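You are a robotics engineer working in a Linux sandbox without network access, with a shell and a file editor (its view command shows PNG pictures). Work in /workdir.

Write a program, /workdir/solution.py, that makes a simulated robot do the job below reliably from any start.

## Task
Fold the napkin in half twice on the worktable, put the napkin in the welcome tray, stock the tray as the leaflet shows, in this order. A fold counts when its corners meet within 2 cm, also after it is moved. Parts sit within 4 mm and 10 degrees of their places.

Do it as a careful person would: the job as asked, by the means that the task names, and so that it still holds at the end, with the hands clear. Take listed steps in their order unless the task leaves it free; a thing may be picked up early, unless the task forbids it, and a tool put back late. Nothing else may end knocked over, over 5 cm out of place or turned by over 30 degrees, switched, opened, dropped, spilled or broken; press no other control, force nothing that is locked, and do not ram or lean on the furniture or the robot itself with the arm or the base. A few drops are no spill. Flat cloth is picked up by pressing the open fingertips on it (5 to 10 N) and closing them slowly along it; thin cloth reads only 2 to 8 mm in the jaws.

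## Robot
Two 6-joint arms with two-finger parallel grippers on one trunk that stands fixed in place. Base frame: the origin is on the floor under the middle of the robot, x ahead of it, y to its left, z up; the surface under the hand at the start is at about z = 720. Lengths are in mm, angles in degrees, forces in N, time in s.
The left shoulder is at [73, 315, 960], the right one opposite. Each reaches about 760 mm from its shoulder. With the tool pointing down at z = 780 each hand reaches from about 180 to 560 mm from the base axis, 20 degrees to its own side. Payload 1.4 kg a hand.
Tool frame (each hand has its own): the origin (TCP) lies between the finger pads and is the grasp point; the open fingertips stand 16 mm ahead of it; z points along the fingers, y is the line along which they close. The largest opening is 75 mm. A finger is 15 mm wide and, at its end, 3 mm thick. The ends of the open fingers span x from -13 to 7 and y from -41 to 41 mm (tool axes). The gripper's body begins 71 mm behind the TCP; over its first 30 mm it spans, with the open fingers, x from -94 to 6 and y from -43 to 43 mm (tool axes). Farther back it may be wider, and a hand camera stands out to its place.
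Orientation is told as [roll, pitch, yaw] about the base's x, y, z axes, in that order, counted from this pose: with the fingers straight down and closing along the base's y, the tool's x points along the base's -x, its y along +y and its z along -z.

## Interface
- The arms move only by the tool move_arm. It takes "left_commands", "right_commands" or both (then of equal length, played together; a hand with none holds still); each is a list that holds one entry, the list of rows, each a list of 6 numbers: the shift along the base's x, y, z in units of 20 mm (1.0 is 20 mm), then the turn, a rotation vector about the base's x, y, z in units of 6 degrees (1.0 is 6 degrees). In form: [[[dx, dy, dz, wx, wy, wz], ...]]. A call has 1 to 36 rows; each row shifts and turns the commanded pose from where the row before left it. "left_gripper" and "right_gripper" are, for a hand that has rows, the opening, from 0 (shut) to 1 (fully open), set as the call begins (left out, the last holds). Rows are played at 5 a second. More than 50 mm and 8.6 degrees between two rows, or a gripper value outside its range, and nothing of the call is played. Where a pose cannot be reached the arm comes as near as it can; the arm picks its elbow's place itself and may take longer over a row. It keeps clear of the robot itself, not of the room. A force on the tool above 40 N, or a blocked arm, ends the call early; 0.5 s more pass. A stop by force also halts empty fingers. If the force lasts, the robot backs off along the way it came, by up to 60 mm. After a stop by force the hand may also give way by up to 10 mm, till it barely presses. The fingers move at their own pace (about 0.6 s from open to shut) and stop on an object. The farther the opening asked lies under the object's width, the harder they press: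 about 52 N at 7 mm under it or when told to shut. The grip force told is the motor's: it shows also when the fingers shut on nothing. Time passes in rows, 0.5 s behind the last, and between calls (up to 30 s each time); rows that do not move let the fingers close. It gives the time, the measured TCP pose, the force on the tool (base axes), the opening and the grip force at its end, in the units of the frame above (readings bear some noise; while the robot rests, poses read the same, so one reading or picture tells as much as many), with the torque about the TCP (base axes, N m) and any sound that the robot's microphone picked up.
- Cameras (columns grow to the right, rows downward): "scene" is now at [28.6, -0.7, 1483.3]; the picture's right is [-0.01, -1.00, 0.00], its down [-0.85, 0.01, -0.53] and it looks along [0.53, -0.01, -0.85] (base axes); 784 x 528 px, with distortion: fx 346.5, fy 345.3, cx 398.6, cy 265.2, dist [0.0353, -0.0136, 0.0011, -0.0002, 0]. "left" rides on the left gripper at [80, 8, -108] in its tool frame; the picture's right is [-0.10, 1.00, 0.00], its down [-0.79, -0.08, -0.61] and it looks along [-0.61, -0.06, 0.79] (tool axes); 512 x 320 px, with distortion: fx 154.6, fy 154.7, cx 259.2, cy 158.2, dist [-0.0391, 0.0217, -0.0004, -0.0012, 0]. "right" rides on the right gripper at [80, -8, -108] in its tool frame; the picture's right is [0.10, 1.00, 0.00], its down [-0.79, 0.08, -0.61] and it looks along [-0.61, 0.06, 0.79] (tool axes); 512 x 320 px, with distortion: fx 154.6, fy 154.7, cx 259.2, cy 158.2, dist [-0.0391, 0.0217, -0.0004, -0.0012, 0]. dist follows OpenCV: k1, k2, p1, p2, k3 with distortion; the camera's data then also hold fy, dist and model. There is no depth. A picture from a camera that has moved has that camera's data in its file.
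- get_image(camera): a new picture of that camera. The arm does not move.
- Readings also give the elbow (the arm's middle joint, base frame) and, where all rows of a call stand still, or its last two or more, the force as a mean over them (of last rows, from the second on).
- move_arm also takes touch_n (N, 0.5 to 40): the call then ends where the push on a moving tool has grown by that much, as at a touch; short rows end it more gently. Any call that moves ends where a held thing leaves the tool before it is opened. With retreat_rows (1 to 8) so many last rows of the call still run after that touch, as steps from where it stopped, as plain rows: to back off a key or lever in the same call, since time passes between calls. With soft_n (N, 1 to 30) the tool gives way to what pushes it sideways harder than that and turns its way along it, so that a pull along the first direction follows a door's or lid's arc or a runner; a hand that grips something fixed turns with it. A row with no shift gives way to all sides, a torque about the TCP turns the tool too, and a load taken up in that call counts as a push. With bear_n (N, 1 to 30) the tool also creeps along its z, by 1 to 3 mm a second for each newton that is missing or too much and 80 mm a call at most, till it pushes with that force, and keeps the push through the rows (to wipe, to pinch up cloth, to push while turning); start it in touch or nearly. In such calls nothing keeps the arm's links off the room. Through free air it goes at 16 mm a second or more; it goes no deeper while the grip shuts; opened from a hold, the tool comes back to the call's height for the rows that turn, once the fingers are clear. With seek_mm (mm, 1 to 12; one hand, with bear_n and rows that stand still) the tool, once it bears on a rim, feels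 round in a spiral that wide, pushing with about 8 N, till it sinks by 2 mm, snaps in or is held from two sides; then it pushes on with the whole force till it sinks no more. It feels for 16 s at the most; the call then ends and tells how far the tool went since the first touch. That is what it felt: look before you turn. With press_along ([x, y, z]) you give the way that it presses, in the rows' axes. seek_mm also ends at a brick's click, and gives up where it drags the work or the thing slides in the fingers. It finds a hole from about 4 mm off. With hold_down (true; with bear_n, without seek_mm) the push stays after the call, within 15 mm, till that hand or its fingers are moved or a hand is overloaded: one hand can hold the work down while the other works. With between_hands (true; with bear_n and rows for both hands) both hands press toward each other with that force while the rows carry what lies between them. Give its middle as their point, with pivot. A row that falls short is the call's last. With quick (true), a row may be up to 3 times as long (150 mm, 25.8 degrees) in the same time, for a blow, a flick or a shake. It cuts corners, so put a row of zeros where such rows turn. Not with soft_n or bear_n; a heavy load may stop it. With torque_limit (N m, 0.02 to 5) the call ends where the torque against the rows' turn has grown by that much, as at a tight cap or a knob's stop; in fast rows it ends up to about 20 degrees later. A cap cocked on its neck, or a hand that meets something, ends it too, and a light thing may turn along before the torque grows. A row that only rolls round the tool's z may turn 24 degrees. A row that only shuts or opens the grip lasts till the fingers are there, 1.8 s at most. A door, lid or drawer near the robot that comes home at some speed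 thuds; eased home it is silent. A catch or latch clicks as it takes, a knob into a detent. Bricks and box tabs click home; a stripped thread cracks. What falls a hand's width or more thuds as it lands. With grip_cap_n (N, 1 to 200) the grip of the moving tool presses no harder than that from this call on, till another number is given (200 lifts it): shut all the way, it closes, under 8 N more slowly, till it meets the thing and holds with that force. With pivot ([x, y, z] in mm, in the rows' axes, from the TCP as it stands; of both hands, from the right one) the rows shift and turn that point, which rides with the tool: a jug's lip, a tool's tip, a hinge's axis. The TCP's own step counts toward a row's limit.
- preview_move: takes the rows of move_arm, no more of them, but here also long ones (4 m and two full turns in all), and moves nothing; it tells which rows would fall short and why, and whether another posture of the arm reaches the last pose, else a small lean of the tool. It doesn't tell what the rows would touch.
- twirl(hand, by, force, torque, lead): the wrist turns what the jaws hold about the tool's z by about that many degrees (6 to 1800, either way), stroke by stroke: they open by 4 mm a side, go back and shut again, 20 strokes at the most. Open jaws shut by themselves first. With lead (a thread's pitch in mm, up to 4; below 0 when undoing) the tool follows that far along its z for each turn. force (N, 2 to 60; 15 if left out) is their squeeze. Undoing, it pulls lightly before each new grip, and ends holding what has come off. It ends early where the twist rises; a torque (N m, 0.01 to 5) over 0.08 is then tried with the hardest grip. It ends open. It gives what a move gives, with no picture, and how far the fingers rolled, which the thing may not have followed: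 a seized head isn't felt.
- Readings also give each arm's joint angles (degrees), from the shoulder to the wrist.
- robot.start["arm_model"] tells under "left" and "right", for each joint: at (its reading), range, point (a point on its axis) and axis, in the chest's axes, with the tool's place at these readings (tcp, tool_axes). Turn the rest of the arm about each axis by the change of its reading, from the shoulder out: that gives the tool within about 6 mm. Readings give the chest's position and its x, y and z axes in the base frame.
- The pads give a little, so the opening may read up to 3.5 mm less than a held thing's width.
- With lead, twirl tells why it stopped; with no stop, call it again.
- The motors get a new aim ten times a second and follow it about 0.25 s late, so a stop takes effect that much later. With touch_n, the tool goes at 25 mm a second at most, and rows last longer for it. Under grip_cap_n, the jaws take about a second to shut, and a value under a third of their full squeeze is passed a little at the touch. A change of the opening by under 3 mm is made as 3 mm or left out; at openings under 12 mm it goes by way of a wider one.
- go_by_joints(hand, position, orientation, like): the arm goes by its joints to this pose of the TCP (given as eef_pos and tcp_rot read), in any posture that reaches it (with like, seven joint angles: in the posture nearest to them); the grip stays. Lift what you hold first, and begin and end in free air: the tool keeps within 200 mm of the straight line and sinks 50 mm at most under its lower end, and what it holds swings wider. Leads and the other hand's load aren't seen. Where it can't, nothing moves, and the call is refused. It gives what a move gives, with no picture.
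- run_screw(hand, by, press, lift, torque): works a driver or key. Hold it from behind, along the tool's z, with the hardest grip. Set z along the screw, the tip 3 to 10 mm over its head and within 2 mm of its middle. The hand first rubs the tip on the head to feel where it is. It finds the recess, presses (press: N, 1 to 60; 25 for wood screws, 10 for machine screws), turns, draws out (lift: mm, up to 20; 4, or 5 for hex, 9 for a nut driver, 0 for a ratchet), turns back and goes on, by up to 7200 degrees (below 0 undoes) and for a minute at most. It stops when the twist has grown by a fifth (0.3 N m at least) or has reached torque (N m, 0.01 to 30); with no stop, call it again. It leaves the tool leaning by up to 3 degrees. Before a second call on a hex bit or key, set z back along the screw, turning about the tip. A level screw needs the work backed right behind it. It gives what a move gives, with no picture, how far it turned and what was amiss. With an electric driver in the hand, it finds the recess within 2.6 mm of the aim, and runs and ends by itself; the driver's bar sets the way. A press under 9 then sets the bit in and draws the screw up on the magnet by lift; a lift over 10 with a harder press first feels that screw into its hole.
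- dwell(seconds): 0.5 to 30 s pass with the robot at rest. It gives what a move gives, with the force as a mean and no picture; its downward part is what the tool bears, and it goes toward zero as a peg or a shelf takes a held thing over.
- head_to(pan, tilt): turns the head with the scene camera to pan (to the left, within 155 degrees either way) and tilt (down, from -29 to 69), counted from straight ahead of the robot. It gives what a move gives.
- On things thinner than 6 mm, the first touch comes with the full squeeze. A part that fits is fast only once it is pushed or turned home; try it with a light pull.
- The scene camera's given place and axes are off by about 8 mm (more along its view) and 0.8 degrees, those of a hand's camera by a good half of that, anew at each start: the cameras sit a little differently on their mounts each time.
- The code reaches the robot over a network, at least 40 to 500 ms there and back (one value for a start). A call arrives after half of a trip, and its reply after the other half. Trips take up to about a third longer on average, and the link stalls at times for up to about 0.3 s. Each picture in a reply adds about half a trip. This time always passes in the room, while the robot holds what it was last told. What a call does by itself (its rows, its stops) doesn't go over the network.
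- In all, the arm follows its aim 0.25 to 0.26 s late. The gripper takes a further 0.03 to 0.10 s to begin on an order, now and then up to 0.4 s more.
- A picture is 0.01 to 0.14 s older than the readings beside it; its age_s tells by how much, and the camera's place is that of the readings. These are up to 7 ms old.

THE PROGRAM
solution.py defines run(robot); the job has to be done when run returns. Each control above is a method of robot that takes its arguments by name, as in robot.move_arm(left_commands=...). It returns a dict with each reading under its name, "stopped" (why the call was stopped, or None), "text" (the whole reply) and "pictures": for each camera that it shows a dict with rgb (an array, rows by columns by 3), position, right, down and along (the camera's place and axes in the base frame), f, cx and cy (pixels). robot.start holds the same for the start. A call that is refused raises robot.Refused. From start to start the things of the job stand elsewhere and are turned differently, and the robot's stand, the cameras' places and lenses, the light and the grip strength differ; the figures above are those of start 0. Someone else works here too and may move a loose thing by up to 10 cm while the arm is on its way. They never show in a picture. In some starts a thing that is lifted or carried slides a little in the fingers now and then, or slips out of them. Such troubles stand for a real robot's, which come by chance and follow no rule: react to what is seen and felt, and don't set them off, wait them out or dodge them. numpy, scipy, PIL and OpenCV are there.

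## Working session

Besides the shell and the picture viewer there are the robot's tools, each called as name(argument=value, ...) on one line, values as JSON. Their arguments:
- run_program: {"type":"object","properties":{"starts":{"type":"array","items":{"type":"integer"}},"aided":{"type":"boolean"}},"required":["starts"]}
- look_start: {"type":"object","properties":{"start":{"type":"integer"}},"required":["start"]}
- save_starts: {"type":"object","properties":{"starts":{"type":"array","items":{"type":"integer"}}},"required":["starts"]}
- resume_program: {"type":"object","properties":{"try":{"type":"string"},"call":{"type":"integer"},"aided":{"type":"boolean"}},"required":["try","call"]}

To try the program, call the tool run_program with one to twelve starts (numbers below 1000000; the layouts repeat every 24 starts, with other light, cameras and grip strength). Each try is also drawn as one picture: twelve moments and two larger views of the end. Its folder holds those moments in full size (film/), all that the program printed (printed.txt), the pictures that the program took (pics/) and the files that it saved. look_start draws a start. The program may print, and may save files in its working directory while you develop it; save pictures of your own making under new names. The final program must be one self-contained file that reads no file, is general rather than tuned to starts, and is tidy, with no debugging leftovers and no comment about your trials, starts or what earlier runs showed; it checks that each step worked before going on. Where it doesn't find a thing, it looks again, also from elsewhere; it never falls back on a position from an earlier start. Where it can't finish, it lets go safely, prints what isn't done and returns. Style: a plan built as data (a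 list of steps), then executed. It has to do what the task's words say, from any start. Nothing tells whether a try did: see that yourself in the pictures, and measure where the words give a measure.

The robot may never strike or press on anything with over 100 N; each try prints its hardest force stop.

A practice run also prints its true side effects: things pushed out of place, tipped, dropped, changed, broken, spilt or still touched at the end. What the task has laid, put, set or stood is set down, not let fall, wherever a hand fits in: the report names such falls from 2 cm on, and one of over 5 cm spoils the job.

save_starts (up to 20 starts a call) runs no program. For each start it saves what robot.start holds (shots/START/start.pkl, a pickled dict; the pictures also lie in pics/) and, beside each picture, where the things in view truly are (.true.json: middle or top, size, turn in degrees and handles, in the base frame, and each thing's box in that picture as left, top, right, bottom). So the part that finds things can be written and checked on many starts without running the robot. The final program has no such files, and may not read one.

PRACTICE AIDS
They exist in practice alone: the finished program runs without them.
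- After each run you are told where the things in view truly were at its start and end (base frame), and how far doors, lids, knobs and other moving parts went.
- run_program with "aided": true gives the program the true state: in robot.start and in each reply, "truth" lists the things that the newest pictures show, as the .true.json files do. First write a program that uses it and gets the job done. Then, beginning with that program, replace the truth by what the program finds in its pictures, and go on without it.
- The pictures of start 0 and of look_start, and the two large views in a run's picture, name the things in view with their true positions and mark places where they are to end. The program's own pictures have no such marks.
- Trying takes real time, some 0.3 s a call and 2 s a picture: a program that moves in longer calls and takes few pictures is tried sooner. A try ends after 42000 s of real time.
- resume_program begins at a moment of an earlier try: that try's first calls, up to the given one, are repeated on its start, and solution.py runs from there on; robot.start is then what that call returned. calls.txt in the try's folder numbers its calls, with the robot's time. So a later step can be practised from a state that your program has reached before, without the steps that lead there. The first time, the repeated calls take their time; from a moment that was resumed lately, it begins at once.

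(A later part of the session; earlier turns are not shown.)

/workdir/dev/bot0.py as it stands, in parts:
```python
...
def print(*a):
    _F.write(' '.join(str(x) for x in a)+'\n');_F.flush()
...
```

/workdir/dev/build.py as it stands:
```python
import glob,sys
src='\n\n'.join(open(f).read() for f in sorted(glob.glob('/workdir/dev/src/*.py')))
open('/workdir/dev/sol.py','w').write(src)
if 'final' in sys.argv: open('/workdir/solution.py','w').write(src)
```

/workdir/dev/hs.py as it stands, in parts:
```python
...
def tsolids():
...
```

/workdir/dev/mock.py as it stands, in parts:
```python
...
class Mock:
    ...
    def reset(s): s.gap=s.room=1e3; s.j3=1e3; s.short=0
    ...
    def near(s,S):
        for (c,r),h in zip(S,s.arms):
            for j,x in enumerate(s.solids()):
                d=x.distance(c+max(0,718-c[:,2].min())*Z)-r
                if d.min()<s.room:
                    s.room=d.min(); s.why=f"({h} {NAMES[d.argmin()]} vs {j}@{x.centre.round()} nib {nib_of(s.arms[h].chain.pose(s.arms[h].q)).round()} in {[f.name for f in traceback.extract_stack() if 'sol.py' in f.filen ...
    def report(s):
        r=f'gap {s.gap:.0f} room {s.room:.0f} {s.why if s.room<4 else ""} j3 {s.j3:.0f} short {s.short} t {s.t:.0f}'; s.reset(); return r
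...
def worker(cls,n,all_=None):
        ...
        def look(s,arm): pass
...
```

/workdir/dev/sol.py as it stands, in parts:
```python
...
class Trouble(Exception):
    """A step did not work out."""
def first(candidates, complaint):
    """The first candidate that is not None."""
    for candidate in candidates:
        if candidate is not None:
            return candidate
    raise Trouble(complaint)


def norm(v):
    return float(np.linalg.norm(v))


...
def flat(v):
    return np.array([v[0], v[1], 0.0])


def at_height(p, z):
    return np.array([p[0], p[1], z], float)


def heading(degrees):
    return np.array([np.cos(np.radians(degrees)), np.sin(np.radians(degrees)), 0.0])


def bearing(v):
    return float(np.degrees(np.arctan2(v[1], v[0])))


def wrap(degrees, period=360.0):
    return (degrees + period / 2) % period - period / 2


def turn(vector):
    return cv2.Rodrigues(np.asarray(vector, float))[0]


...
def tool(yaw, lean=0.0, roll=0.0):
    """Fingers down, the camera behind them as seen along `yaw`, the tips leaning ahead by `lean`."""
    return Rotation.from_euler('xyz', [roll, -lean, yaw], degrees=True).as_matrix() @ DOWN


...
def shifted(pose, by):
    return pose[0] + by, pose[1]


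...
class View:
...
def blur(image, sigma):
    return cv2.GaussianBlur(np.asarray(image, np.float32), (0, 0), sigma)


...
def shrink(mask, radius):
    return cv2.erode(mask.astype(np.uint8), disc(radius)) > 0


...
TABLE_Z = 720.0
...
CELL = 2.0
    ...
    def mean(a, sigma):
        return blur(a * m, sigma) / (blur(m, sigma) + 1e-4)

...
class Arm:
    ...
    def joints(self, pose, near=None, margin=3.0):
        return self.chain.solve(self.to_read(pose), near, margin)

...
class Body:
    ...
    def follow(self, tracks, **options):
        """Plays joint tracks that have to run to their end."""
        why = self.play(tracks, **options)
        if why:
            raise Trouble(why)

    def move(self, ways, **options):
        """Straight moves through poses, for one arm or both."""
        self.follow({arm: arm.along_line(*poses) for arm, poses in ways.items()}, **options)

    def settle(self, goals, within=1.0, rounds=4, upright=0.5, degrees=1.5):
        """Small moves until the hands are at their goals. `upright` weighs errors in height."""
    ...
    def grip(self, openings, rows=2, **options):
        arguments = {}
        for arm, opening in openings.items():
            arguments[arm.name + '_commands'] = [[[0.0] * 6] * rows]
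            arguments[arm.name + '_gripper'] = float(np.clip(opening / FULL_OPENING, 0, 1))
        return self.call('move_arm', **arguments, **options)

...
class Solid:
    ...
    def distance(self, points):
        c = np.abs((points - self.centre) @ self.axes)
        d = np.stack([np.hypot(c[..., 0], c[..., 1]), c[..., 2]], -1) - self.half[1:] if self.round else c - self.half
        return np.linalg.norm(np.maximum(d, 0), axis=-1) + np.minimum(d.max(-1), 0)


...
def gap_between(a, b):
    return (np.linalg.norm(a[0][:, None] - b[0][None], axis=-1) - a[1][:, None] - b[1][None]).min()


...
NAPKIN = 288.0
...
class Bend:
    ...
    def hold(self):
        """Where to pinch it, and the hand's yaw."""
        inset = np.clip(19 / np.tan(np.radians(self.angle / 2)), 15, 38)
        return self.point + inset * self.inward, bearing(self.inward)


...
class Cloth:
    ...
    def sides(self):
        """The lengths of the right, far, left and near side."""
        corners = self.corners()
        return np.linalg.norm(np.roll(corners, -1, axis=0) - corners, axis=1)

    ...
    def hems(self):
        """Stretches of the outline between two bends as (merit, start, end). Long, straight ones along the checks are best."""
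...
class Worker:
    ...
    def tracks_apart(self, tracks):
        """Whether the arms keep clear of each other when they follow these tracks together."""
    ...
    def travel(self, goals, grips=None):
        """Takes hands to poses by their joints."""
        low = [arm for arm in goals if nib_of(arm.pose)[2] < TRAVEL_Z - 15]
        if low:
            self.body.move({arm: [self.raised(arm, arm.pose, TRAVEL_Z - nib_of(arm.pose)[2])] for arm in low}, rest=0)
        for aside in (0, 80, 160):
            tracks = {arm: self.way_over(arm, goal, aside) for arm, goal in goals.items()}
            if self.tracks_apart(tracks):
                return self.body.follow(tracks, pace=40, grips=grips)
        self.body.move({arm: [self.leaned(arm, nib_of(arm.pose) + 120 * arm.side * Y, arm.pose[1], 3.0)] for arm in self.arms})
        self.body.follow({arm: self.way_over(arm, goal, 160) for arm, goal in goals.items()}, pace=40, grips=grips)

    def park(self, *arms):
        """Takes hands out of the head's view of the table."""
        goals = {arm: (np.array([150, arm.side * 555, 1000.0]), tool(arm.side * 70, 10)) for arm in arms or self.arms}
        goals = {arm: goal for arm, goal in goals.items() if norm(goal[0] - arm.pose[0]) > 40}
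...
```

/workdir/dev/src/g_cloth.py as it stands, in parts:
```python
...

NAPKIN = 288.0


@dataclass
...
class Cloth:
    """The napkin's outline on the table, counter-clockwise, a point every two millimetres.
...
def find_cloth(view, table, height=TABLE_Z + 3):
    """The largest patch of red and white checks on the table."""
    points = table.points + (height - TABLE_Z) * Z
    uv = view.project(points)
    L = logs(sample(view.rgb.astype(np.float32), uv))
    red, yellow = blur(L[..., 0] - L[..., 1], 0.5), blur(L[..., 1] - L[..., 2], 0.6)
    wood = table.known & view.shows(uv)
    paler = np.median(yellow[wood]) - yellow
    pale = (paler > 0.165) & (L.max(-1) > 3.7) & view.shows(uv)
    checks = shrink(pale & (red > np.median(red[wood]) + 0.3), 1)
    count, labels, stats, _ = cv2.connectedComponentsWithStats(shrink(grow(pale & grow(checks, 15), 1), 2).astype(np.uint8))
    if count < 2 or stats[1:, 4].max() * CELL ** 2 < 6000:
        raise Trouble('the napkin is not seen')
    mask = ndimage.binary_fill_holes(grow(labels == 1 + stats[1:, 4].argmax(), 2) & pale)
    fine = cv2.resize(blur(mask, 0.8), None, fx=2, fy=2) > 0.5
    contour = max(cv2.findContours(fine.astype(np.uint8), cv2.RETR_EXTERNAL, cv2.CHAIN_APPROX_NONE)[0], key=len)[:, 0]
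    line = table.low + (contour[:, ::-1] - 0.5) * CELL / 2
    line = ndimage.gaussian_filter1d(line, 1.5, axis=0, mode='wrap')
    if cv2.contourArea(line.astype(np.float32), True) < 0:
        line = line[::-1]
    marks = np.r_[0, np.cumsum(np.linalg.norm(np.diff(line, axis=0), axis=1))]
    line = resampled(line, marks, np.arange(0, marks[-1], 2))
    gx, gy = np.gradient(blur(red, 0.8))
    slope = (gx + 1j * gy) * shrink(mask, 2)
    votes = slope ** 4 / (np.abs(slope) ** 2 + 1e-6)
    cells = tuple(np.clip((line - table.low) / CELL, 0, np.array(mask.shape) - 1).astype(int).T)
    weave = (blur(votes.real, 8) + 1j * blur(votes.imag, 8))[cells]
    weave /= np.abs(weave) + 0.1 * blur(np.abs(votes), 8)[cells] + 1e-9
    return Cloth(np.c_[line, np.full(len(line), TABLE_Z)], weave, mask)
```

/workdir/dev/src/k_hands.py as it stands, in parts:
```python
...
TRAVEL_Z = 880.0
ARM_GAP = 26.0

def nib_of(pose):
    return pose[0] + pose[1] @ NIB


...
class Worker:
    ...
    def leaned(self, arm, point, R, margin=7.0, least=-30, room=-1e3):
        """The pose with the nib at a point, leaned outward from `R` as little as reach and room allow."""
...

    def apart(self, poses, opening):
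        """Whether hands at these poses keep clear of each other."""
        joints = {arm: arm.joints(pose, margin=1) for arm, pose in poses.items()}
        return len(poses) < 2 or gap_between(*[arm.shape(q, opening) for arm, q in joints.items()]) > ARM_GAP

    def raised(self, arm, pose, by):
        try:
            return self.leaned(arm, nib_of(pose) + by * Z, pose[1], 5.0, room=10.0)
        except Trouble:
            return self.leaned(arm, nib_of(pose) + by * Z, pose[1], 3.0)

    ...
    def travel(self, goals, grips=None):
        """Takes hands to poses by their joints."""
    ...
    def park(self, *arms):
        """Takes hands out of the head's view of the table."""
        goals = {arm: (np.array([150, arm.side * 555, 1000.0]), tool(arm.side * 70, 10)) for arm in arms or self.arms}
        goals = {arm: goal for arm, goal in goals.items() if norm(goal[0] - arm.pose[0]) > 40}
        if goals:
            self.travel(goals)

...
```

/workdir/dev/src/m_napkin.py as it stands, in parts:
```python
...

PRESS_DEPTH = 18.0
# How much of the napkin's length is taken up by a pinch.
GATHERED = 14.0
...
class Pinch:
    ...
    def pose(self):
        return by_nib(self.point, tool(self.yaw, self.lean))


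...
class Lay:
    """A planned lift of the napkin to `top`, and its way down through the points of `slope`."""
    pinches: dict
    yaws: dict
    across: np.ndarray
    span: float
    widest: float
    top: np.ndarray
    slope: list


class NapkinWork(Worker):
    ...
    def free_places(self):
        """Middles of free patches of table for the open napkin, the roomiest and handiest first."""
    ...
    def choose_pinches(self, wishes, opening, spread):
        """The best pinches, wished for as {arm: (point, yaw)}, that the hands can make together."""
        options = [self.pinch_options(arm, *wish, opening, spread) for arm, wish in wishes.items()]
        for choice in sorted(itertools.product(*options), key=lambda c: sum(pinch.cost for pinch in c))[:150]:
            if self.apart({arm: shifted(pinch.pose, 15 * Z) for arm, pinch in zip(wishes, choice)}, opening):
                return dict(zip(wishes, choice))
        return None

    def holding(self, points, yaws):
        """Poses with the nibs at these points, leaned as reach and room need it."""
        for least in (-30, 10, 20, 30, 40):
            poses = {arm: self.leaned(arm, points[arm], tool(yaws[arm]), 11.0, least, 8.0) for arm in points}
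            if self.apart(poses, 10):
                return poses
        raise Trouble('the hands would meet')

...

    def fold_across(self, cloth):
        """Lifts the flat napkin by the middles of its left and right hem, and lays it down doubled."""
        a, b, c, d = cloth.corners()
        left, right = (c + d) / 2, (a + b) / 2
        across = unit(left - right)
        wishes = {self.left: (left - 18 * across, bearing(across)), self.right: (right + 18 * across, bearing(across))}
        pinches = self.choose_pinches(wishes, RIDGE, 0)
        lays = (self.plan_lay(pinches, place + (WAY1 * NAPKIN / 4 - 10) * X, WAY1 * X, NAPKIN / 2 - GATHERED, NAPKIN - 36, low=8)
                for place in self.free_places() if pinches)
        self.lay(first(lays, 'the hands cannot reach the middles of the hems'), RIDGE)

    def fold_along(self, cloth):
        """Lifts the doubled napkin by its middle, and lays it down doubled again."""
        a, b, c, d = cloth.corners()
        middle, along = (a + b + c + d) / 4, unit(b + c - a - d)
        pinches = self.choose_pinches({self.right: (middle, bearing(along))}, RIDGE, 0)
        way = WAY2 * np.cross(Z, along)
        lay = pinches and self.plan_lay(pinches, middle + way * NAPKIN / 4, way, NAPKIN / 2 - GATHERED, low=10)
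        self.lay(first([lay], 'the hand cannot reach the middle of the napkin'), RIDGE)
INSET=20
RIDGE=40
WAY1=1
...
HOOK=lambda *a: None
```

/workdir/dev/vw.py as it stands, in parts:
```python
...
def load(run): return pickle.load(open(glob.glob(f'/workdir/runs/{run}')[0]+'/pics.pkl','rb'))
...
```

```bash
cd /workdir/dev; cat hs.py mock.py p_fold.py t15.py t18.py t10.py vw.py
```

```text
"""dev harness: logging wrappers round the built module"""
import sys,pickle,time,os,traceback
sys.path.insert(0,'/workdir/dev')
import sol
from sol import *
np.set_printoptions(precision=1,suppress=True,linewidth=200)
_F=None; STATE=dict(n=0,t=0,truth=None,t0=time.time(),pics=[])
def log(*a):
    global _F
    if _F is None: _F=open('log.txt','w')
    _F.write(f"[{STATE['n']} {STATE['t']:.0f}s {time.time()-STATE['t0']:.0f}r] "+' '.join(str(x) for x in a)+'\n');_F.flush()
_call=Body.call
def call(self,control,**k):
    r=_call(self,control,**k); STATE['n']+=1; STATE['t']=r.get('time_s',STATE['t'])
    if r.get('truth') is not None: STATE['truth']=r['truth']
    if control!='preview_move':
      for l in r['text'].split('\n'):
        if any(w in l for w in('reach','sound','touch','left the','slip','heard')): log('   !',l[:160])
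    if r['stopped']: log('   stopped',r['stopped'])
    return r
Body.call=call
def truth(name):
    T=[t for t in STATE['truth'] or [] if t['name']==name and 'centre' in t]
    return T[0] if T else None
def ypl(R):
    a=Rotation.from_matrix(R@DOWN.T).as_euler('xyz',degrees=True); return np.array([a[2],-a[1],a[0]])
def keep(view,tag,**k):
    STATE['pics'].append(dict(n=STATE['n'],view=view,tag=tag,truth=STATE['truth'],**k))
_look=Body.look
def look(self,arm,*a,**k):
    v=_look(self,arm,*a,**k); fit,w,g,sp=self.last_fit
    log(f'  look {arm.name} fit {fit:.2f} innov',w.p-g.p,np.degrees(turn_of(w.R@g.R.T)),'resid',w.p-v.p,'at',arm.pose[0],ypl(arm.pose[1]),'mount',arm.mount,f'{arm.tip_match:.2f}')
    keep(v,arm.name,pose=arm.pose,read=arm.read,opening=arm.opening,fit=fit,raw=w)
    return v
Body.look=look
def dump(): pickle.dump(STATE['pics'],open('pics.pkl','wb'))
def guarded(f):
    def run(robot):
        if 'arm_model' not in robot.start:
            pass
        try: f(robot)
        except Exception: log(traceback.format_exc()); print('EXC',traceback.format_exc()[-300:])
        finally: dump()
    return run

def setup(robot):
    """aided dev start: park, level, map in the true frame"""
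    b=Body(robot)
    b.play({a:a.along_joints(a.joints(park(a))) for a in b.arms}); b.call('head_to',pan=0,tilt=58)
    head,mid=level_on_table(b.picture('scene'))
    off=flat(mid-[t for t in STATE['truth'] if t['name']=='worktable'][0]['top'][:2]); log('map off',off)
    head=head.moved(-off); M=TableMap(mid-off[:2])
    t=truth('welcome tray'); d=(M.points-t['centre'])@turn(np.radians(t['yaw'])*Z)
    cov=(abs(d[...,0])<140)&(abs(d[...,1])<200); M.add(head,cov)
    return b,head,M,cov
def park(a): return np.array([150,a.side*555,1000.]),tool(a.side*70,10)
def startno(): return int(os.getcwd().split('start')[-1])

def tsolids():
    out=[]
    for t in STATE['all']:
        if 'centre' in t and 'size' in t and t['name']!='napkin':
            R=turn(np.radians(t['yaw'])*Z); h=np.array(t['size'])/2; c=np.array(t['centre'])
            if t.get('tilt',0)>45: h=np.array([h[2],h[2],h[0]])
            if 'leaflet' in t['name']: out.append(Solid(c+[50,0,0],R,h-[0,50,0])); continue
            out.append(Solid(c,R,h))
    return out
def aided(cls,robot):
    class W(cls):
        def solids(s): return furniture(s.table)+tsolids() if s.table else []
    globals()['W']=W; W.__qualname__='W'; W.__module__='hs'
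    w=W(robot); w.park(); w.body.call('head_to',pan=0,tilt=58)
    head,mid=level_on_table(w.body.picture('scene')); STATE['all']=STATE['truth']
    off=flat(mid-[t for t in STATE['truth'] if t['name']=='worktable'][0]['top'][:2]); log('map off',off)
    w.head=head.moved(-off); w.table=M=TableMap(mid-off[:2])
    t=truth('welcome tray'); d=(M.points-t['centre'])@turn(np.radians(t['yaw'])*Z)
    w.covered=(abs(d[...,0])<122)&(abs(d[...,1])<186); M.add(w.head,w.covered)
    w.N=N=np.array(truth('napkin')['centre'])
    for d,z,yaw in [((-90,135),900,25),((-40,135),890,-10),((-100,125),800,-20)]:
        w.travel({a:w.leaned(a,at_height(N+[d[0],a.side*d[1],0],z),tool(-a.side*yaw)) for a in w.arms})
        for a in w.arms: w.look(a)
    return w
def save(w,name):
    r=w.body.robot; w.body.robot=None; pickle.dump((w.__dict__,STATE['all']),open(name+'.pkl','wb')); w.body.robot=r; log('SAVED',name,'after call',STATE['n'])
def resumed(cls,robot,path):
    class W(cls):
        def solids(s): return furniture(s.table)+tsolids() if s.table else []
    w=W.__new__(W); w.__dict__,STATE['all']=pickle.load(open(path,'rb')); w.body.robot=robot; return w
def nap(tag=''):
    t=truth('napkin')
    if t: log('NAP',tag,t['top_z'],t['lies_open'],np.array(t['own_corners']).astype(int).tolist())
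    return t
if hasattr(sol,'Worker'):
    _ov=Worker.overview
    def ov(s):
        v=_ov(s); keep(v,'scene'); nap(); return v
    Worker.overview=ov
    _gr=Body.grip
    def gr(s,o,*a,**k):
        r=_gr(s,o,*a,**k); log('  grip',*[f'{x.name} {x.opening} {x.squeeze}N nib {nib_of(x.pose)} {ypl(x.pose[1])} F {x.force}' for x in o]); return r
    Body.grip=gr
"""offline kinematic stand-in for the robot"""
import sys,json,pickle; sys.path.insert(0,'/workdir/dev')
import sol
from sol import *
import hs
import traceback
NAMES=['finger']*2*len(FINGER)+['body']*9+['neck','m1','m2','wrist','rod','rod','cam']+['fore']*7
class Mock:
    class Refused(Exception): pass
    def __init__(s,n):
        s.start=pickle.load(open(f'/workdir/shots/{n%24}/start.pkl','rb')); s.arms={k:Arm(k,s.start) for k in('left','right')}
        s.cmd={k:a.read for k,a in s.arms.items()}; s.qc={k:a.q.copy() for k,a in s.arms.items()}; s.open={k:75. for k in s.arms}
        s.t=0; s.solids=lambda:[]; s.held=1.5; s.reset()
    def reset(s): s.gap=s.room=1e3; s.j3=1e3; s.short=0
    def reply(s,text=''):
        r=dict(stopped=None,text=text,time_s=s.t)
        for k,a in s.arms.items():
            p,R=a.chain.pose(a.q); y=hs.ypl(R); q=np.zeros(7); q[JOINTS]=np.degrees(a.q)
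            r.update({k+'_eef_pos':p,k+'_tcp_rot':[y[2],-y[1],y[0]],k+'_joint angles':q,k+'_opening':s.open[k],k+'_finger_force':0,k+'_contact_force':[0,0,0]})
        return r
    def head_to(s,**k): return s.reply()
    def dwell(s,**k): return s.reply()
    def move_arm(s,**k):
        c0=dict(s.cmd); text=''; n=max(len(k.get(a+'_commands',[[]])[0]) for a in s.arms); assert 1<=n<=36; s.t+=n/5+.8
        for h in s.arms:
            if h+'_gripper' in k: s.open[h]=k[h+'_gripper']*75 or s.held
        for i in range(n):
            for h,a in s.arms.items():
                if h+'_commands' not in k: continue
                r=np.array(k[h+'_commands'][0][i]); assert norm(r[:3])<=2.5 and norm(r[3:])<=8.6/6,r
                c=s.cmd[h]=s.cmd[h][0]+20*r[:3],turn(np.radians(6*r[3:]))@s.cmd[h][1]; q=a.chain.solve(c,s.qc[h],0)
                if q is None: text='out of reach'; s.short+=1; s.short==1 and print('SHORT',h,i,n,np.degrees(s.qc[h]).round(),c[0].round(),hs.ypl(c[1]).round(),'belief err',s.w and [(x.chain.pose(x.q+x.lag)[0]-c0[h][0]).round() for x in s.w.arms if x.name==h],[f.name for f in traceback.extract_stack() if 'sol.py' in f.filename][-6:-2]); s.cmd[h]=a.chain.pose(s.qc[h]); continue
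                s.qc[h]=q; a.q=np.clip(a.q,q-SLACK,q+SLACK); s.j3=min(s.j3,np.degrees(q[2]))
            S=[a.shape(a.q,s.open[h]) for h,a in s.arms.items()]; s.gap=min(s.gap,gap_between(*S)); s.near(S)
        return s.reply(text)
    def near(s,S):
        for (c,r),h in zip(S,s.arms):
            for j,x in enumerate(s.solids()):
                d=x.distance(c+max(0,718-c[:,2].min())*Z)-r
                if d.min()<s.room:
                    s.room=d.min(); s.why=f"({h} {NAMES[d.argmin()]} vs {j}@{x.centre.round()} nib {nib_of(s.arms[h].chain.pose(s.arms[h].q)).round()} in {[f.name for f in traceback.extract_stack() if 'sol.py' in f.filename][-7:-3]})"
    def report(s):
        r=f'gap {s.gap:.0f} room {s.room:.0f} {s.why if s.room<4 else ""} j3 {s.j3:.0f} short {s.short} t {s.t:.0f}'; s.reset(); return r
def true_things(n):
    T=json.load(open(f'/workdir/shots/{n%24}/pics/000_scene.true.json')); return T if isinstance(T,list) else T['things']
def worker(cls,n,all_=None):
    hs.log=lambda *a:None
    m=Mock(n); hs.STATE['all']=T=all_ or true_things(n)
    class W(cls):
        def solids(s): return furniture(s.table)+hs.tsolids()
        def look(s,arm): pass
    w=W(m); w.table=TableMap(np.array([t for t in T if t['name']=='worktable'][0]['top'][:2])); m.solids=w.solids; m.w=w
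    w.covered=np.zeros_like(w.table.known); return w,m
import sys; sys.path.insert(0,'/workdir/dev')
from hs import *
def gaps():
    oc=np.array(truth('napkin')['own_corners'],float); return [round(norm((oc[i]-oc[j])[:2])) for i,j in ((0,1),(2,3),(1,2),(3,0),(0,2),(1,3))]
@guarded
def run(robot):
    w=aided(NapkinWork,robot); k=startno()//24
    sol.RIDGE=[40,55,30][k%3]; sol.WAY1=[1,-1][k%2]
    def hook(tag,pinches=None):
        if tag=='plan':
            STATE['pics'][-1]['poses']=[p.pose for p in pinches.values()]; log('PLAN',[(p.point.round(),round(p.yaw),p.lean) for p in pinches.values()]); return
        log('  ',tag,*[f'{a.name[0]} open {a.opening} nib {nib_of(a.pose)}' for a in w.arms])
        if tag!='pressed' and stage: w.overview(); STATE['pics'][-1]['tag']=tag
    sol.HOOK=hook; side=[1,-1][k//2%2]; stage=0
    def see(tag):
        c=w.see_cloth(); STATE['pics'][-1]['cloth']=c; log('SEE',tag,'area',round(c.area/NAPKIN**2,2),'sides',c.sides().round(),'true',truth('napkin')['lies_open'],gaps()); return c
    for i in range(8):
        c=see('spread')
        if w.lies_flat(c): break
        try: side=w.spread_once(c,side)
        except Trouble as e: log('TROUBLE',e,[a.opening for a in w.arms]); side=-side
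    else: return
    save(w,'flat'); stage=1
    w.fold_across(c); c=see('fold1'); save(w,'half')
    w.fold_along(c); c=see('fold2'); save(w,'quarter')
from mock import *
from vw import load
import time
np.set_printoptions(precision=0,suppress=True,linewidth=200)
src=[p for r in ('013_start45','013_start93','013_start21') for p in load(r) if 'cloth' in p]
sel=[src[i] for i in (0,2,6,11,12)]+src[-1:]
def job(n):
    w,m=worker(NapkinWork,n); N=np.array([*w.table.low+[197,660],720]); out=[]
    P=w.table.points; w.free=np.min([x.distance(P+10*Z) for x in hs.tsolids()]+[x.distance(P+2*Z) for x in hs.tsolids()],axis=0)>3
    w.park(); out.append(f'{n} places {[p[:2].round().tolist() for p in w.free_places()[:3]]}')
    def cloth(p): return Cloth(p['cloth'].outline+flat(N-[457,90,0] if p['n']<20 else w.free_places()[0]-[442,70,0]),None)
    sq=np.concatenate([np.linspace(a,b,144,endpoint=False) for a,b in zip(*[np.roll([[-1,-1,0],[1,-1,0],[1,1,0],[-1,1,0]],k,0) for k in(0,-1)])])*144
    flatc=Cloth(sq@turn(.05*Z)+w.free_places()[0],None); half=Cloth(sq*[.5,1,1]+w.free_places()[0],None)
    jobs=[(f'c{i}{s:+}',lambda p=p,s=s:w.spread_once(cloth(p),s)) for i,p in enumerate(sel) for s in((1,) if i in(0,3) else (1,-1))]
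    jobs+=[('flat+',lambda:w.spread_once(flatc,1)),('flat-',lambda:w.spread_once(flatc,-1)),('f1',lambda:w.fold_across(flatc)),('f2',lambda:w.fold_along(half))]
    for name,f in jobs:
        plan=[]; sol.HOOK=lambda tag,p=None: p and plan.append([(round(x.yaw),x.lean) for x in p.values()]); t=time.time(); m.reset()
        try: r=f(); w.park()
        except Trouble as e: r='TROUBLE '+str(e); out.append(f'{n} {name} {r} {plan} {m.report()}'); w2,m=worker(NapkinWork,n); w2.free=w.free; w=w2; w.park(); continue
        bad=m.gap<15 or m.room<4 or m.short or isinstance(r,str)
        if bad or '-v' in sys.argv: out.append(f'{n} {name} {r} {plan} {m.report()} cpu {time.time()-t:.0f}')
    return '\n'.join(out)
from multiprocessing import Pool
print('\n'.join(Pool(2).map(job,[int(a) for a in sys.argv[1:] if a!='-v'])))
from vw import *
ims=[];C=[]
for r in sorted(glob.glob(f'/workdir/runs/{sys.argv[1]}_*')):
    P=[p for p in load(r.split('/')[-1]) if p['tag']=='scene' and 'cloth' in p]
    mid=np.array([t for t in P[0]['truth'] if t['name']=='worktable'][0]['top'][:2]); M=TableMap(mid); M.add(P[0]['view'],M.known.copy())
    last=0
    for p in P:
        c=find_cloth(p['view'],M); C.append((int(r.split('start')[-1]),p['n'],c))
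        if c.area>.86*288**2 or abs(c.area-last)<2500: continue
        last=c.area; H=185;res=1.55; m=c.middle; im=top(p,m,H,res,label=r.split('start')[-1]+' '+str(p['n']))
        px=lambda k:(int((m[1]+H-k[1])/res),int((m[0]+H-k[0])/res))
        for (s,a,b),col in zip(c.hems()[:2],((0,200,0),(255,0,255))):
            cv2.line(im,px(a.hold[0]),px(b.hold[0]),col,2); cv2.putText(im,f'{s:.0f}',px((a.point+b.point)/2),0,.5,(0,0,0),2)
        ims.append(im)
sheet(ims[:35],7); pickle.dump(C,open('cloths.pkl','wb'))
from vw import *
ims=[];cols=int(sys.argv[2]) if len(sys.argv)>2 else 6
for r in sorted(glob.glob(f'/workdir/runs/{sys.argv[1]}_*')):
    P=[p for p in load(r.split('/')[-1]) if p['tag']=='scene']; row=[]
    c=np.array([t for t in P[0]['truth'] if t['name']=='worktable'][0]['top'][:2])+[-220,45]
    for p in P[-cols:]:
        res=1.6;H=220; im=top(p,c,H,res,label=r.split('start')[-1]+' '+str(p['n']))
        px=lambda k:(int((c[1]+H-k[1])/res),int((c[0]+H-k[0])/res))
        for g in p.get('poses') or []:
            n=nib_of(g); cv2.line(im,px(n+30*g[1][:,1]),px(n-30*g[1][:,1]),(0,160,0),2)
        row.append(im)
    ims+=row+[row[0]*0]*(cols-len(row))
sheet(ims,cols)
import sys,pickle,glob; sys.path.insert(0,'/workdir/dev')
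from sol import *
def load(run): return pickle.load(open(glob.glob(f'/workdir/runs/{run}')[0]+'/pics.pkl','rb'))
def tr(p,name):
    T=[t for t in p['truth'] or [] if t['name']==name and 'centre' in t]; return T[0] if T else None
def top(p,c,half=200,res=1.0,z=722,label='',mark=True):
    s=np.arange(half,-half,-res); x,y=np.meshgrid(c[0]+s,c[1]+s,indexing='ij'); v=p['view']
    P=np.stack([x,y,np.full(x.shape,z)],-1); uv=v.project(P)
    im=cv2.remap(v.rgb,uv[...,0].astype('f4'),uv[...,1].astype('f4'),cv2.INTER_CUBIC)
    t=tr(p,'napkin')
    if t and mark:
        for i,k in enumerate(t['own_corners']):
            k=v.p+(np.array(k)-v.p)*(z-v.p[2])/(k[2]-v.p[2]); q=(int((c[1]+half-k[1])/res),int((c[0]+half-k[0])/res))
            cv2.circle(im,q,3,(0,0,255),-1); cv2.putText(im,str(i),(q[0]+5,q[1]),0,.5,(0,0,255),1)
    cv2.putText(im,label,(3,14),0,.5,(0,90,0),2); return im
def sheet(ims,cols,out='/workdir/dev/a.png'):
    h=max(i.shape[0] for i in ims);w=max(i.shape[1] for i in ims); W=np.zeros((h*((len(ims)+cols-1)//cols),w*cols,3),np.uint8)
    for k,i in enumerate(ims): W[k//cols*h:k//cols*h+i.shape[0],k%cols*w:k%cols*w+i.shape[1]]=i
    cv2.imwrite(out,W[...,::-1])
```

```bash
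cd /workdir/dev; python - <<'E'
import re
s=open('src/g_cloth.py').read()
old=s[s.index("    gx, gy = np.gradient(blur(red, 0.8))"):s.index("    return Cloth(np.c_[line")]
new='''    cells = tuple(np.clip((line - table.low) / CELL, 0, np.array(mask.shape) - 1).astype(int).T)
    inner = shrink(mask, 1)
    pattern = (red - blur(red * inner, 5) / (blur(inner, 5) + 1e-4)) * inner
    ways, power = np.arange(0, 180, 15), []
    for way in ways:
        phase = points @ heading(way) * 2 * np.pi / CHECK
        power.append(blur(blur(pattern * np.cos(phase), 6) ** 2 + blur(pattern * np.sin(phase), 6) ** 2, 4)[cells])
    weave = np.exp(4j * np.radians(ways)) @ power / (np.sum(power, axis=0) + 1e-9)
    weave /= np.abs(weave) + 0.15
'''
s=s.replace(old,new).replace("NAPKIN = 288.0\n","NAPKIN = 288.0\nCHECK = 27.0\n")
open('src/g_cloth.py','w').write(s)
E
python build.py; python t18.py 016
```

```text
(no output)
```

View /workdir/dev/a.png

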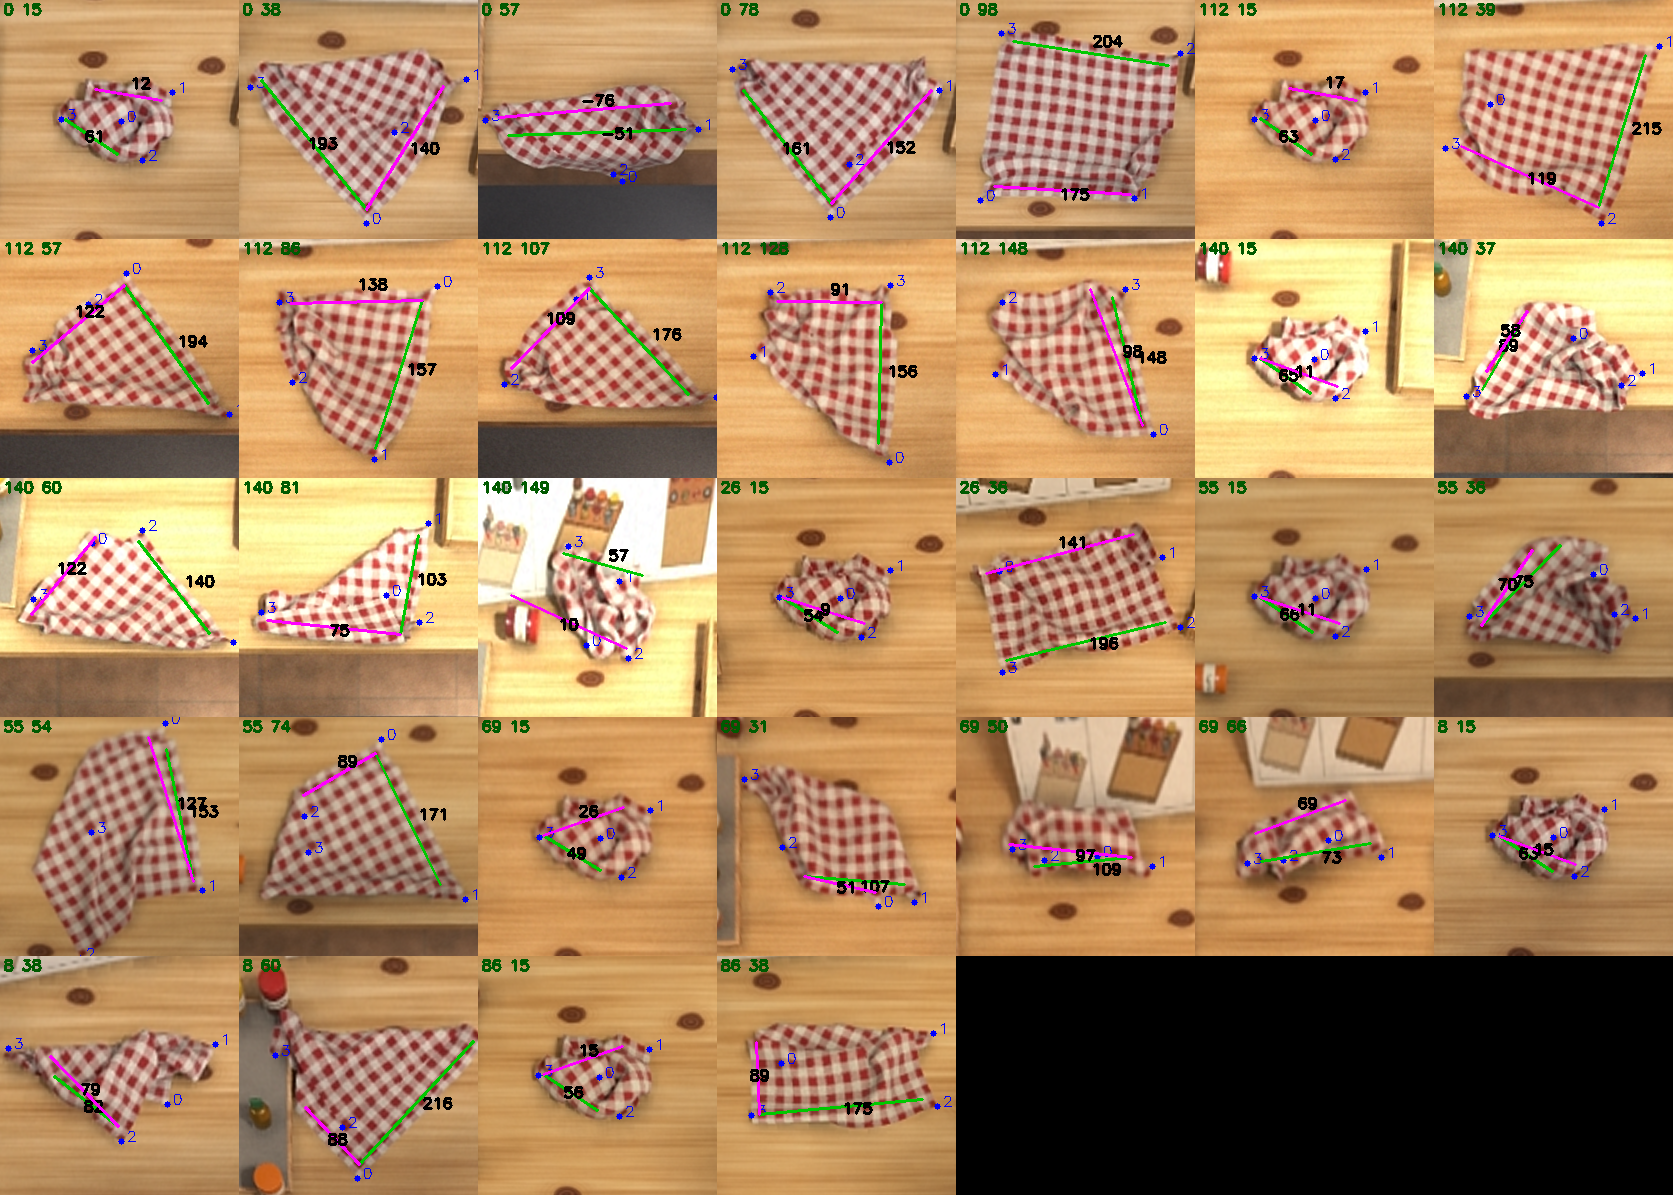

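```bash
cd /workdir/dev; python - <<'E'
s=open('src/m_napkin.py').read()
a=s.index("    def holding(self"); 
head=s[:a]
head=head.replace('''    """A planned lift of the napkin to `top`, and its way down through the points of `slope`."""
    pinches: dict
    yaws: dict
    across: np.ndarray
    span: float
    widest: float
    top: np.ndarray
    slope: list
''','''    """A planned lift of the napkin through the stops of `rise` to `top`, and its way down through the points of `slope`."""
    pinches: dict
    rise: list
    yaws: dict
    across: np.ndarray
    widest: float
    top: np.ndarray
    slope: list

    def stop(self, middle, span):
        return {arm: (middle + arm.side * span / 2 * self.across, yaw) for arm, yaw in self.yaws.items()}
''').replace("PRESS_DEPTH = 18.0\n","")
body='''    def holding(self, stop, margins=(11.0,)):
        """Poses for a stop, given as {arm: (point of the nib, yaw)}, leaned as reach and room need it."""
        for margin, least in itertools.product(margins, (-30, 10, 20, 30, 40)):
            try:
                poses = {arm: self.leaned(arm, point, tool(yaw), margin, least, margin - 3) for arm, (point, yaw) in stop.items()}
            except Trouble:
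                continue
            if self.apart(poses, 10, ARM_GAP - 2 * (11 - margin)):
                return poses
        raise Trouble('the hands cannot hold the napkin there')

    def carry(self, stops, **options):
        poses = [self.holding(stop, (11.0, 7.0, 3.0)) for stop in stops]
        self.body.move({arm: [p[arm] for p in poses] for arm in stops[0]}, **options)

    def approach(self, pinches, opening):
        """Brings open fingertips to just above the cloth. Returns the poses in which they will touch it."""
        self.travel({arm: self.raised(arm, pinch.pose, 70) for arm, pinch in pinches.items()}, {arm: opening for arm in pinches})
        for arm in pinches:
            self.look(arm)
        poses = {arm: self.leaned(arm, pinch.point, pinch.pose[1], 6.0) for arm, pinch in pinches.items()}
        hover = {arm: shifted(pose, 12 * Z) for arm, pose in poses.items()}
        self.body.move({arm: [pose] for arm, pose in hover.items()}, pace=18)
        self.body.settle(hover, within=1.5, rounds=3, degrees=1.5)
        return poses

    def pinch(self, poses):
        """Presses the fingertips on the cloth and shuts them. Raises Trouble if they get nothing."""
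        depths = {arm: np.clip(18 * (norm(flat(pose[0]) - arm.chain.base) / 430) ** 1.5, 12, 24) for arm, pose in poses.items()}
        self.body.move({arm: [shifted(pose, -depths[arm] * Z)] for arm, pose in poses.items()}, pace=10, pressing=True)
        HOOK('pressed')
        if self.body.grip({arm: 0 for arm in poses}, rows=6, grip_cap_n=60)['stopped']:
            raise Trouble('the fingers jammed on the table')
        self.body.move({arm: [shifted(arm.pose, 25 * Z)] for arm in poses}, pace=15)
        self.check_held(poses)

    def check_held(self, arms):
        if not all(0.6 < arm.opening < 16 for arm in arms):
            raise Trouble('the napkin is not in the fingers')

    def let_go(self, arms, opening=30):
        self.body.grip({arm: opening for arm in arms}, rows=3)
        self.body.move({arm: [self.raised(arm, arm.pose, 30), self.raised(arm, shifted(arm.pose, 20 * arm.side * Y), 70)]
                        for arm in arms}, pace=20, rest=0)

    def stretch(self, lay):
        """Moves the hands apart till the cloth between them is taut. Returns how far apart they are."""
        def span():
            return (nib_of(self.left.pose) - nib_of(self.right.pose)) @ lay.across

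        while span() < lay.widest - 6:
            before, step = span(), min(30, lay.widest - span())
            self.carry([lay.stop(lay.top, before + step)], pace=10, pressing=True)
            self.check_held(self.arms)
            if span() < before + 0.5 * step:
                break
        return span()

    def plan_lay(self, pinches, end, way, length, widest=0.0, spare=25.0, low=5.0):
        """How to lift the napkin till `length` of it hangs free, and to draw it down along `way` so that the pinches land at `end`."""
        across = np.cross(Z, way) * np.sign(way[0])
        middle = np.mean([pinch.point for pinch in pinches.values()], axis=0)
        line, spin, span = np.zeros(3), 0.0, 0.0
        if len(pinches) == 2:
            line = pinches[self.left].point - pinches[self.right].point
            spin, span = wrap(bearing(across) - bearing(line)), np.clip(norm(line) - 12, 160, widest - 12)
        top = at_height(middle + end - way * length / 2, 2 * (TABLE_Z + length + spare)) / 2
        slope = [end - back * way + up * Z for back, up in
                 ((length + 62, length + spare), (length + 58, length + 10), (length - 24, length - 33), (70, 40), (0, low))]
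        for share in (1.0, 0.6, 0.2):
            yaws = {arm: -arm.side * share * np.clip(-arm.side * (pinch.yaw + spin), -35, 110) for arm, pinch in pinches.items()}
            rise = [{arm: (middle + (top - middle) * [t, t, up]
                           + arm.side * (norm(line) + t * (span - norm(line))) / 2 * heading(bearing(line) + t * spin),
                           pinch.yaw + t * (yaws[arm] - pinch.yaw)) for arm, pinch in pinches.items()}
                    for t, up in ((0.15, 0.45), (0.45, 0.75), (0.72, 0.9), (1, 1))]
            lay = Lay(pinches, rise, yaws, across, widest, top, slope)
            try:
                for stop in [lay.stop(point, apart) for point in slope[::-1] + [top] for apart in {span, widest}] + rise:
                    self.holding(stop)
                return lay
            except Trouble:
                continue
        return None

    def lay(self, lay, opening):
        HOOK('plan', lay.pinches)
        poses = self.approach(lay.pinches, opening)
        try:
            self.pinch(poses)
            self.carry(lay.rise, pace=25)
            self.check_held(poses)
            span = self.stretch(lay) - 6 if lay.widest else 0
            HOOK('hang')
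            self.carry([lay.stop(lay.slope[0], span)], pace=25, rest=3, loaded=True)
            self.carry([lay.stop(point, span) for point in lay.slope[1:]], pace=22, loaded=True)
            HOOK('down')
        except Trouble:
            self.sink([arm for arm in poses if 0.6 < arm.opening < 16], lay)
            raise
        finally:
            self.let_go(poses)

    def sink(self, arms, lay):
        """Takes hands that still hold cloth down to the table, if they can get there."""
        try:
            if arms and max(nib_of(arm.pose)[2] for arm in arms) > TABLE_Z + 45:
                stop = lay.stop(lay.slope[-2] * [1, 1, 0] + (TABLE_Z + 20) * Z, 0.7 * lay.widest)
                self.carry([{arm: stop[arm] for arm in lay.pinches}], pace=25, loaded=True)
        except Trouble:
            pass

    def two_hand_spreads(self, cloth):
        """Lays that take the napkin by the ends of a hem and draw it out with that hem in front."""
        choices = []
        for merit, start, end in cloth.hems()[:6]:
            if min(start.hold[0][0], end.hold[0][0]) > self.table.low[0] + 15:
                for side, bends in ((1, (end, start)), (-1, (start, end))):
                    spin = abs(wrap(90 * side - bearing(end.point - start.point)))
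                    if spin < 115:
                        choices.append((merit - SPINCOST * spin + 10 * side, side, bends))
        for _, side, bends in sorted(choices, key=lambda choice: -choice[0])[:6]:
            pinches = self.choose_pinches({arm: bend.hold for arm, bend in zip(self.arms, bends)}, 50, 80)
            for place in self.free_places()[:3] if pinches else []:
                yield self.plan_lay(pinches, place + side * (NAPKIN / 2 - 8) * X, side * X, NAPKIN - GATHERED, NAPKIN - 8, 65)

    def one_hand_spreads(self, cloth):
        """Lays that take the napkin by its sharpest tip and draw it out along the diagonal."""
        bends = [bend for bend in cloth.bends() if bend.hold[0][0] > self.table.low[0] + 15]
        for bend in sorted(bends, key=lambda bend: bend.angle - 0.3 * norm(bend.point - cloth.middle))[:4]:
            for arm in sorted(self.arms, key=lambda arm: -arm.side * bend.point[1]):
                pinches = self.choose_pinches({arm: bend.hold}, 50, 80)
                way = heading(45 * arm.side)
                for place in self.free_places()[:3] if pinches else []:
                    yield self.plan_lay(pinches, place + 160 * way, way, 1.3 * NAPKIN)

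    def spread_once(self, cloth, one_hand=False):
        """Takes some of the folds out of the napkin by hanging it."""
        two, one = self.two_hand_spreads(cloth), self.one_hand_spreads(cloth)
        self.lay(first(itertools.chain(one, two) if one_hand else itertools.chain(two, one), 'the napkin offers no place to take it by'), 50)

    @staticmethod
    def lies_flat(cloth):
        return cloth.sides().min() > NAPKIN - 24 and cloth.area > 0.89 * NAPKIN ** 2

'''
tail=s[s.index("    def fold_across"):].replace("INSET=20\n","SPINCOST=.3\n")
open('src/m_napkin.py','w').write(head+body+tail)
k=open('src/k_hands.py').read()
k=k.replace("ARM_GAP = 26.0","ARM_GAP = 42.0").replace('''    def apart(self, poses, opening):''','''    def apart(self, poses, opening, gap=ARM_GAP):''').replace("for arm, q in joints.items()]) > ARM_GAP","for arm, q in joints.items()]) > gap")
open('src/k_hands.py','w').write(k)
E
python build.py
cat > t15.py <<'E'
from mock import *
from vw import load
import time
np.set_printoptions(precision=0,suppress=True,linewidth=200)
C=pickle.load(open('cloths.pkl','rb'))
sel=[c for c in C if (c[0],c[1]) in ((0,15),(112,15),(0,38),(0,98),(112,39),(112,57),(112,86),(26,36),(55,54),(55,38),(69,31),(86,38))]
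def job(n):
    w,m=worker(NapkinWork,n); N=np.array([*w.table.low+[197,660],720]); out=[]
    P=w.table.points; w.free=np.min([x.distance(P+10*Z) for x in hs.tsolids()]+[x.distance(P+2*Z) for x in hs.tsolids()],axis=0)>3
    w.park(); place=w.free_places()[0]; out.append(f'{n} places {[p[:2].round().tolist() for p in w.free_places()[:3]]}')
    def cloth(p): return Cloth(p[2].outline+flat((N if p[1]<20 else place)-p[2].middle),p[2].weave,None)
    sq=np.concatenate([np.linspace(a,b,144,endpoint=False) for a,b in zip(*[np.roll([[-1,-1,0],[1,-1,0],[1,1,0],[-1,1,0]],k,0) for k in(0,-1)])])*144
    one=np.ones(len(sq),complex)*.8
    flatc=Cloth(sq@turn(.05*Z)+place,one,None); half=Cloth(sq*[.5,1,1]+place,one,None)
    jobs=[(f'c{p[0]}/{p[1]}',lambda p=p:w.spread_once(cloth(p))) for p in sel]
    jobs+=[('flat',lambda:w.spread_once(flatc)),('f1',lambda:w.fold_across(flatc)),('f2',lambda:w.fold_along(half))]
    for name,f in jobs:
        plan=[]; sol.HOOK=lambda tag,p=None: p and plan.append([((x.point-place)[:2].round().tolist(),round(x.yaw),x.lean) for x in p.values()]); t=time.time(); m.reset()
        try: r=f(); w.park()
        except Trouble as e: r='TROUBLE '+str(e); out.append(f'{n} {name} {r} {plan} {m.report()}'); w2,m=worker(NapkinWork,n); w2.free=w.free; w=w2; w.park(); continue
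        bad=m.gap<30 or m.room<4 or m.short or isinstance(r,str) or time.time()-t>10
        if bad or '-v' in sys.argv: out.append(f'{n} {name} {r} {plan} {m.report()} cpu {time.time()-t:.0f}')
    return '\n'.join(out)
from multiprocessing import Pool
print('\n'.join(Pool(2).map(job,[int(a) for a in sys.argv[1:] if a!='-v'])))
E
time python t15.py 0 -v; time python t15.py 7 14
```

```text
0 places [[442.0, 46.0], [442.0, 36.0], [442.0, 26.0]]
0 c0/15 None [[([15.0, 77.0], -90, 0)]] gap 140 room 68  j3 44 short 0 t 49 cpu 4
0 c0/38 None [[([61.0, 150.0], 73, 0), ([-140.0, -13.0], -1, 0)]] gap 60 room 12  j3 36 short 0 t 89 cpu 2
0 c0/98 None [[([121.0, 97.0], 33, 10), ([83.0, -145.0], -53, 5)]] gap 65 room 9  j3 30 short 0 t 130 cpu 2
0 c112/15 None [[([16.0, 77.0], -92, 0)]] gap 139 room 69  j3 31 short 0 t 175 cpu 4
0 c112/39 None [[([100.0, -143.0], -59, 35), ([-137.0, -70.0], 47, 30)]] gap 53 room 19  j3 31 short 0 t 222 cpu 2
0 c112/57 None [[([113.0, -8.0], -8, 20), ([-71.0, -138.0], 55, 15)]] gap 51 room 25  j3 32 short 0 t 269 cpu 2
0 c112/86 None [[([85.0, 104.0], 26, 0), ([90.0, -99.0], -40, 15)]] gap 52 room 26  j3 24 short 0 t 311 cpu 2
0 c26/36 None [[([-98.0, 106.0], -33, 0), ([-39.0, -139.0], 68, 0)]] gap 54 room 37  j3 41 short 0 t 353 cpu 2
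0 c55/54 None [[([135.0, -73.0], -46, 30), ([-69.0, -114.0], 51, 15)]] gap 46 room 25  j3 20 short 0 t 401 cpu 2
0 c69/31 None [[([-63.0, 49.0], -24, 0), ([-74.0, -105.0], 46, 30)]] gap 44 room 31  j3 36 short 0 t 444 cpu 2
0 c86/38 None [[([-61.0, 118.0], -45, 0), ([-37.0, -134.0], 68, 0)]] gap 51 room 41  j3 36 short 0 t 486 cpu 1
0 flat None [[([137.0, 124.0], 42, 15), ([124.0, -137.0], -48, 25)]] gap 46 room 25  j3 19 short 0 t 526 cpu 2
0 f1 None [[([6.0, 126.0], -93, 0), ([-6.0, -126.0], 87, 15)]] gap 43 room 42  j3 57 short 0 t 565 cpu 1
0 f2 None [[([0.0, 0.0], 0, 10)]] gap 341 room 87  j3 34 short 0 t 598 cpu 1
7 places [[492.0, -176.0], [492.0, -166.0], [492.0, -156.0]]
7 c112/39 None [[([-137.0, -70.0], -13, 45), ([100.0, -143.0], -59, 15)]] gap 16 room 16  j3 28 short 0 t 232 cpu 4
14 places [[392.0, 16.0], [392.0, 6.0], [392.0, 0.0]]
real	0m29.422s
user	0m29.493s
sys	0m0.121s

real	0m42.118s
user	1m7.815s
sys	0m0.309s
```

```bash
cd /workdir/dev; python - <<'E'
m=open('mock.py').read()
m=m.replace("s.gap=min(s.gap,gap_between(*S)); s.near(S)","g=gap_between(*S); s.near(S)\n            if g<s.gap: s.gap=g; s.gapwhy=[f.name for f in traceback.extract_stack() if 'sol.py' in f.filename][-7:-3]")
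m=m.replace("""r=f'gap {s.gap:.0f} room""","""r=f'gap {s.gap:.0f} {s.gapwhy if s.gap<32 else ""} room""")
open('mock.py','w').write(m)
k=open('src/k_hands.py').read()
k=k.replace('''                return self.body.follow(tracks, pace=40, grips=grips)
''','''                return self.body.follow(tracks, pace=40, grips=grips)
            for a, b in itertools.permutations(goals, 2):
                if self.tracks_apart({a: tracks[a]}) and self.tracks_apart({a: tracks[a][[-1, -1]], b: tracks[b]}):
                    for arm in (a, b):
                        self.body.follow({arm: tracks[arm]}, pace=40, grips=grips and {arm: grips[arm]})
                    return None
''')
open('src/k_hands.py','w').write(k)
E
python build.py; time python t15.py 7 20 
```

```text
7 places [[492.0, -176.0], [492.0, -166.0], [492.0, -156.0]]
20 places [[466.0, -62.0], [476.0, -52.0], [482.0, -38.0]]
20 c112/57 None [[([-71.0, -138.0], 55, 0)]] gap 200  room 36  j3 31 short 0 t 274 cpu 10
real	0m54.245s
user	1m34.170s
sys	0m0.248s
```

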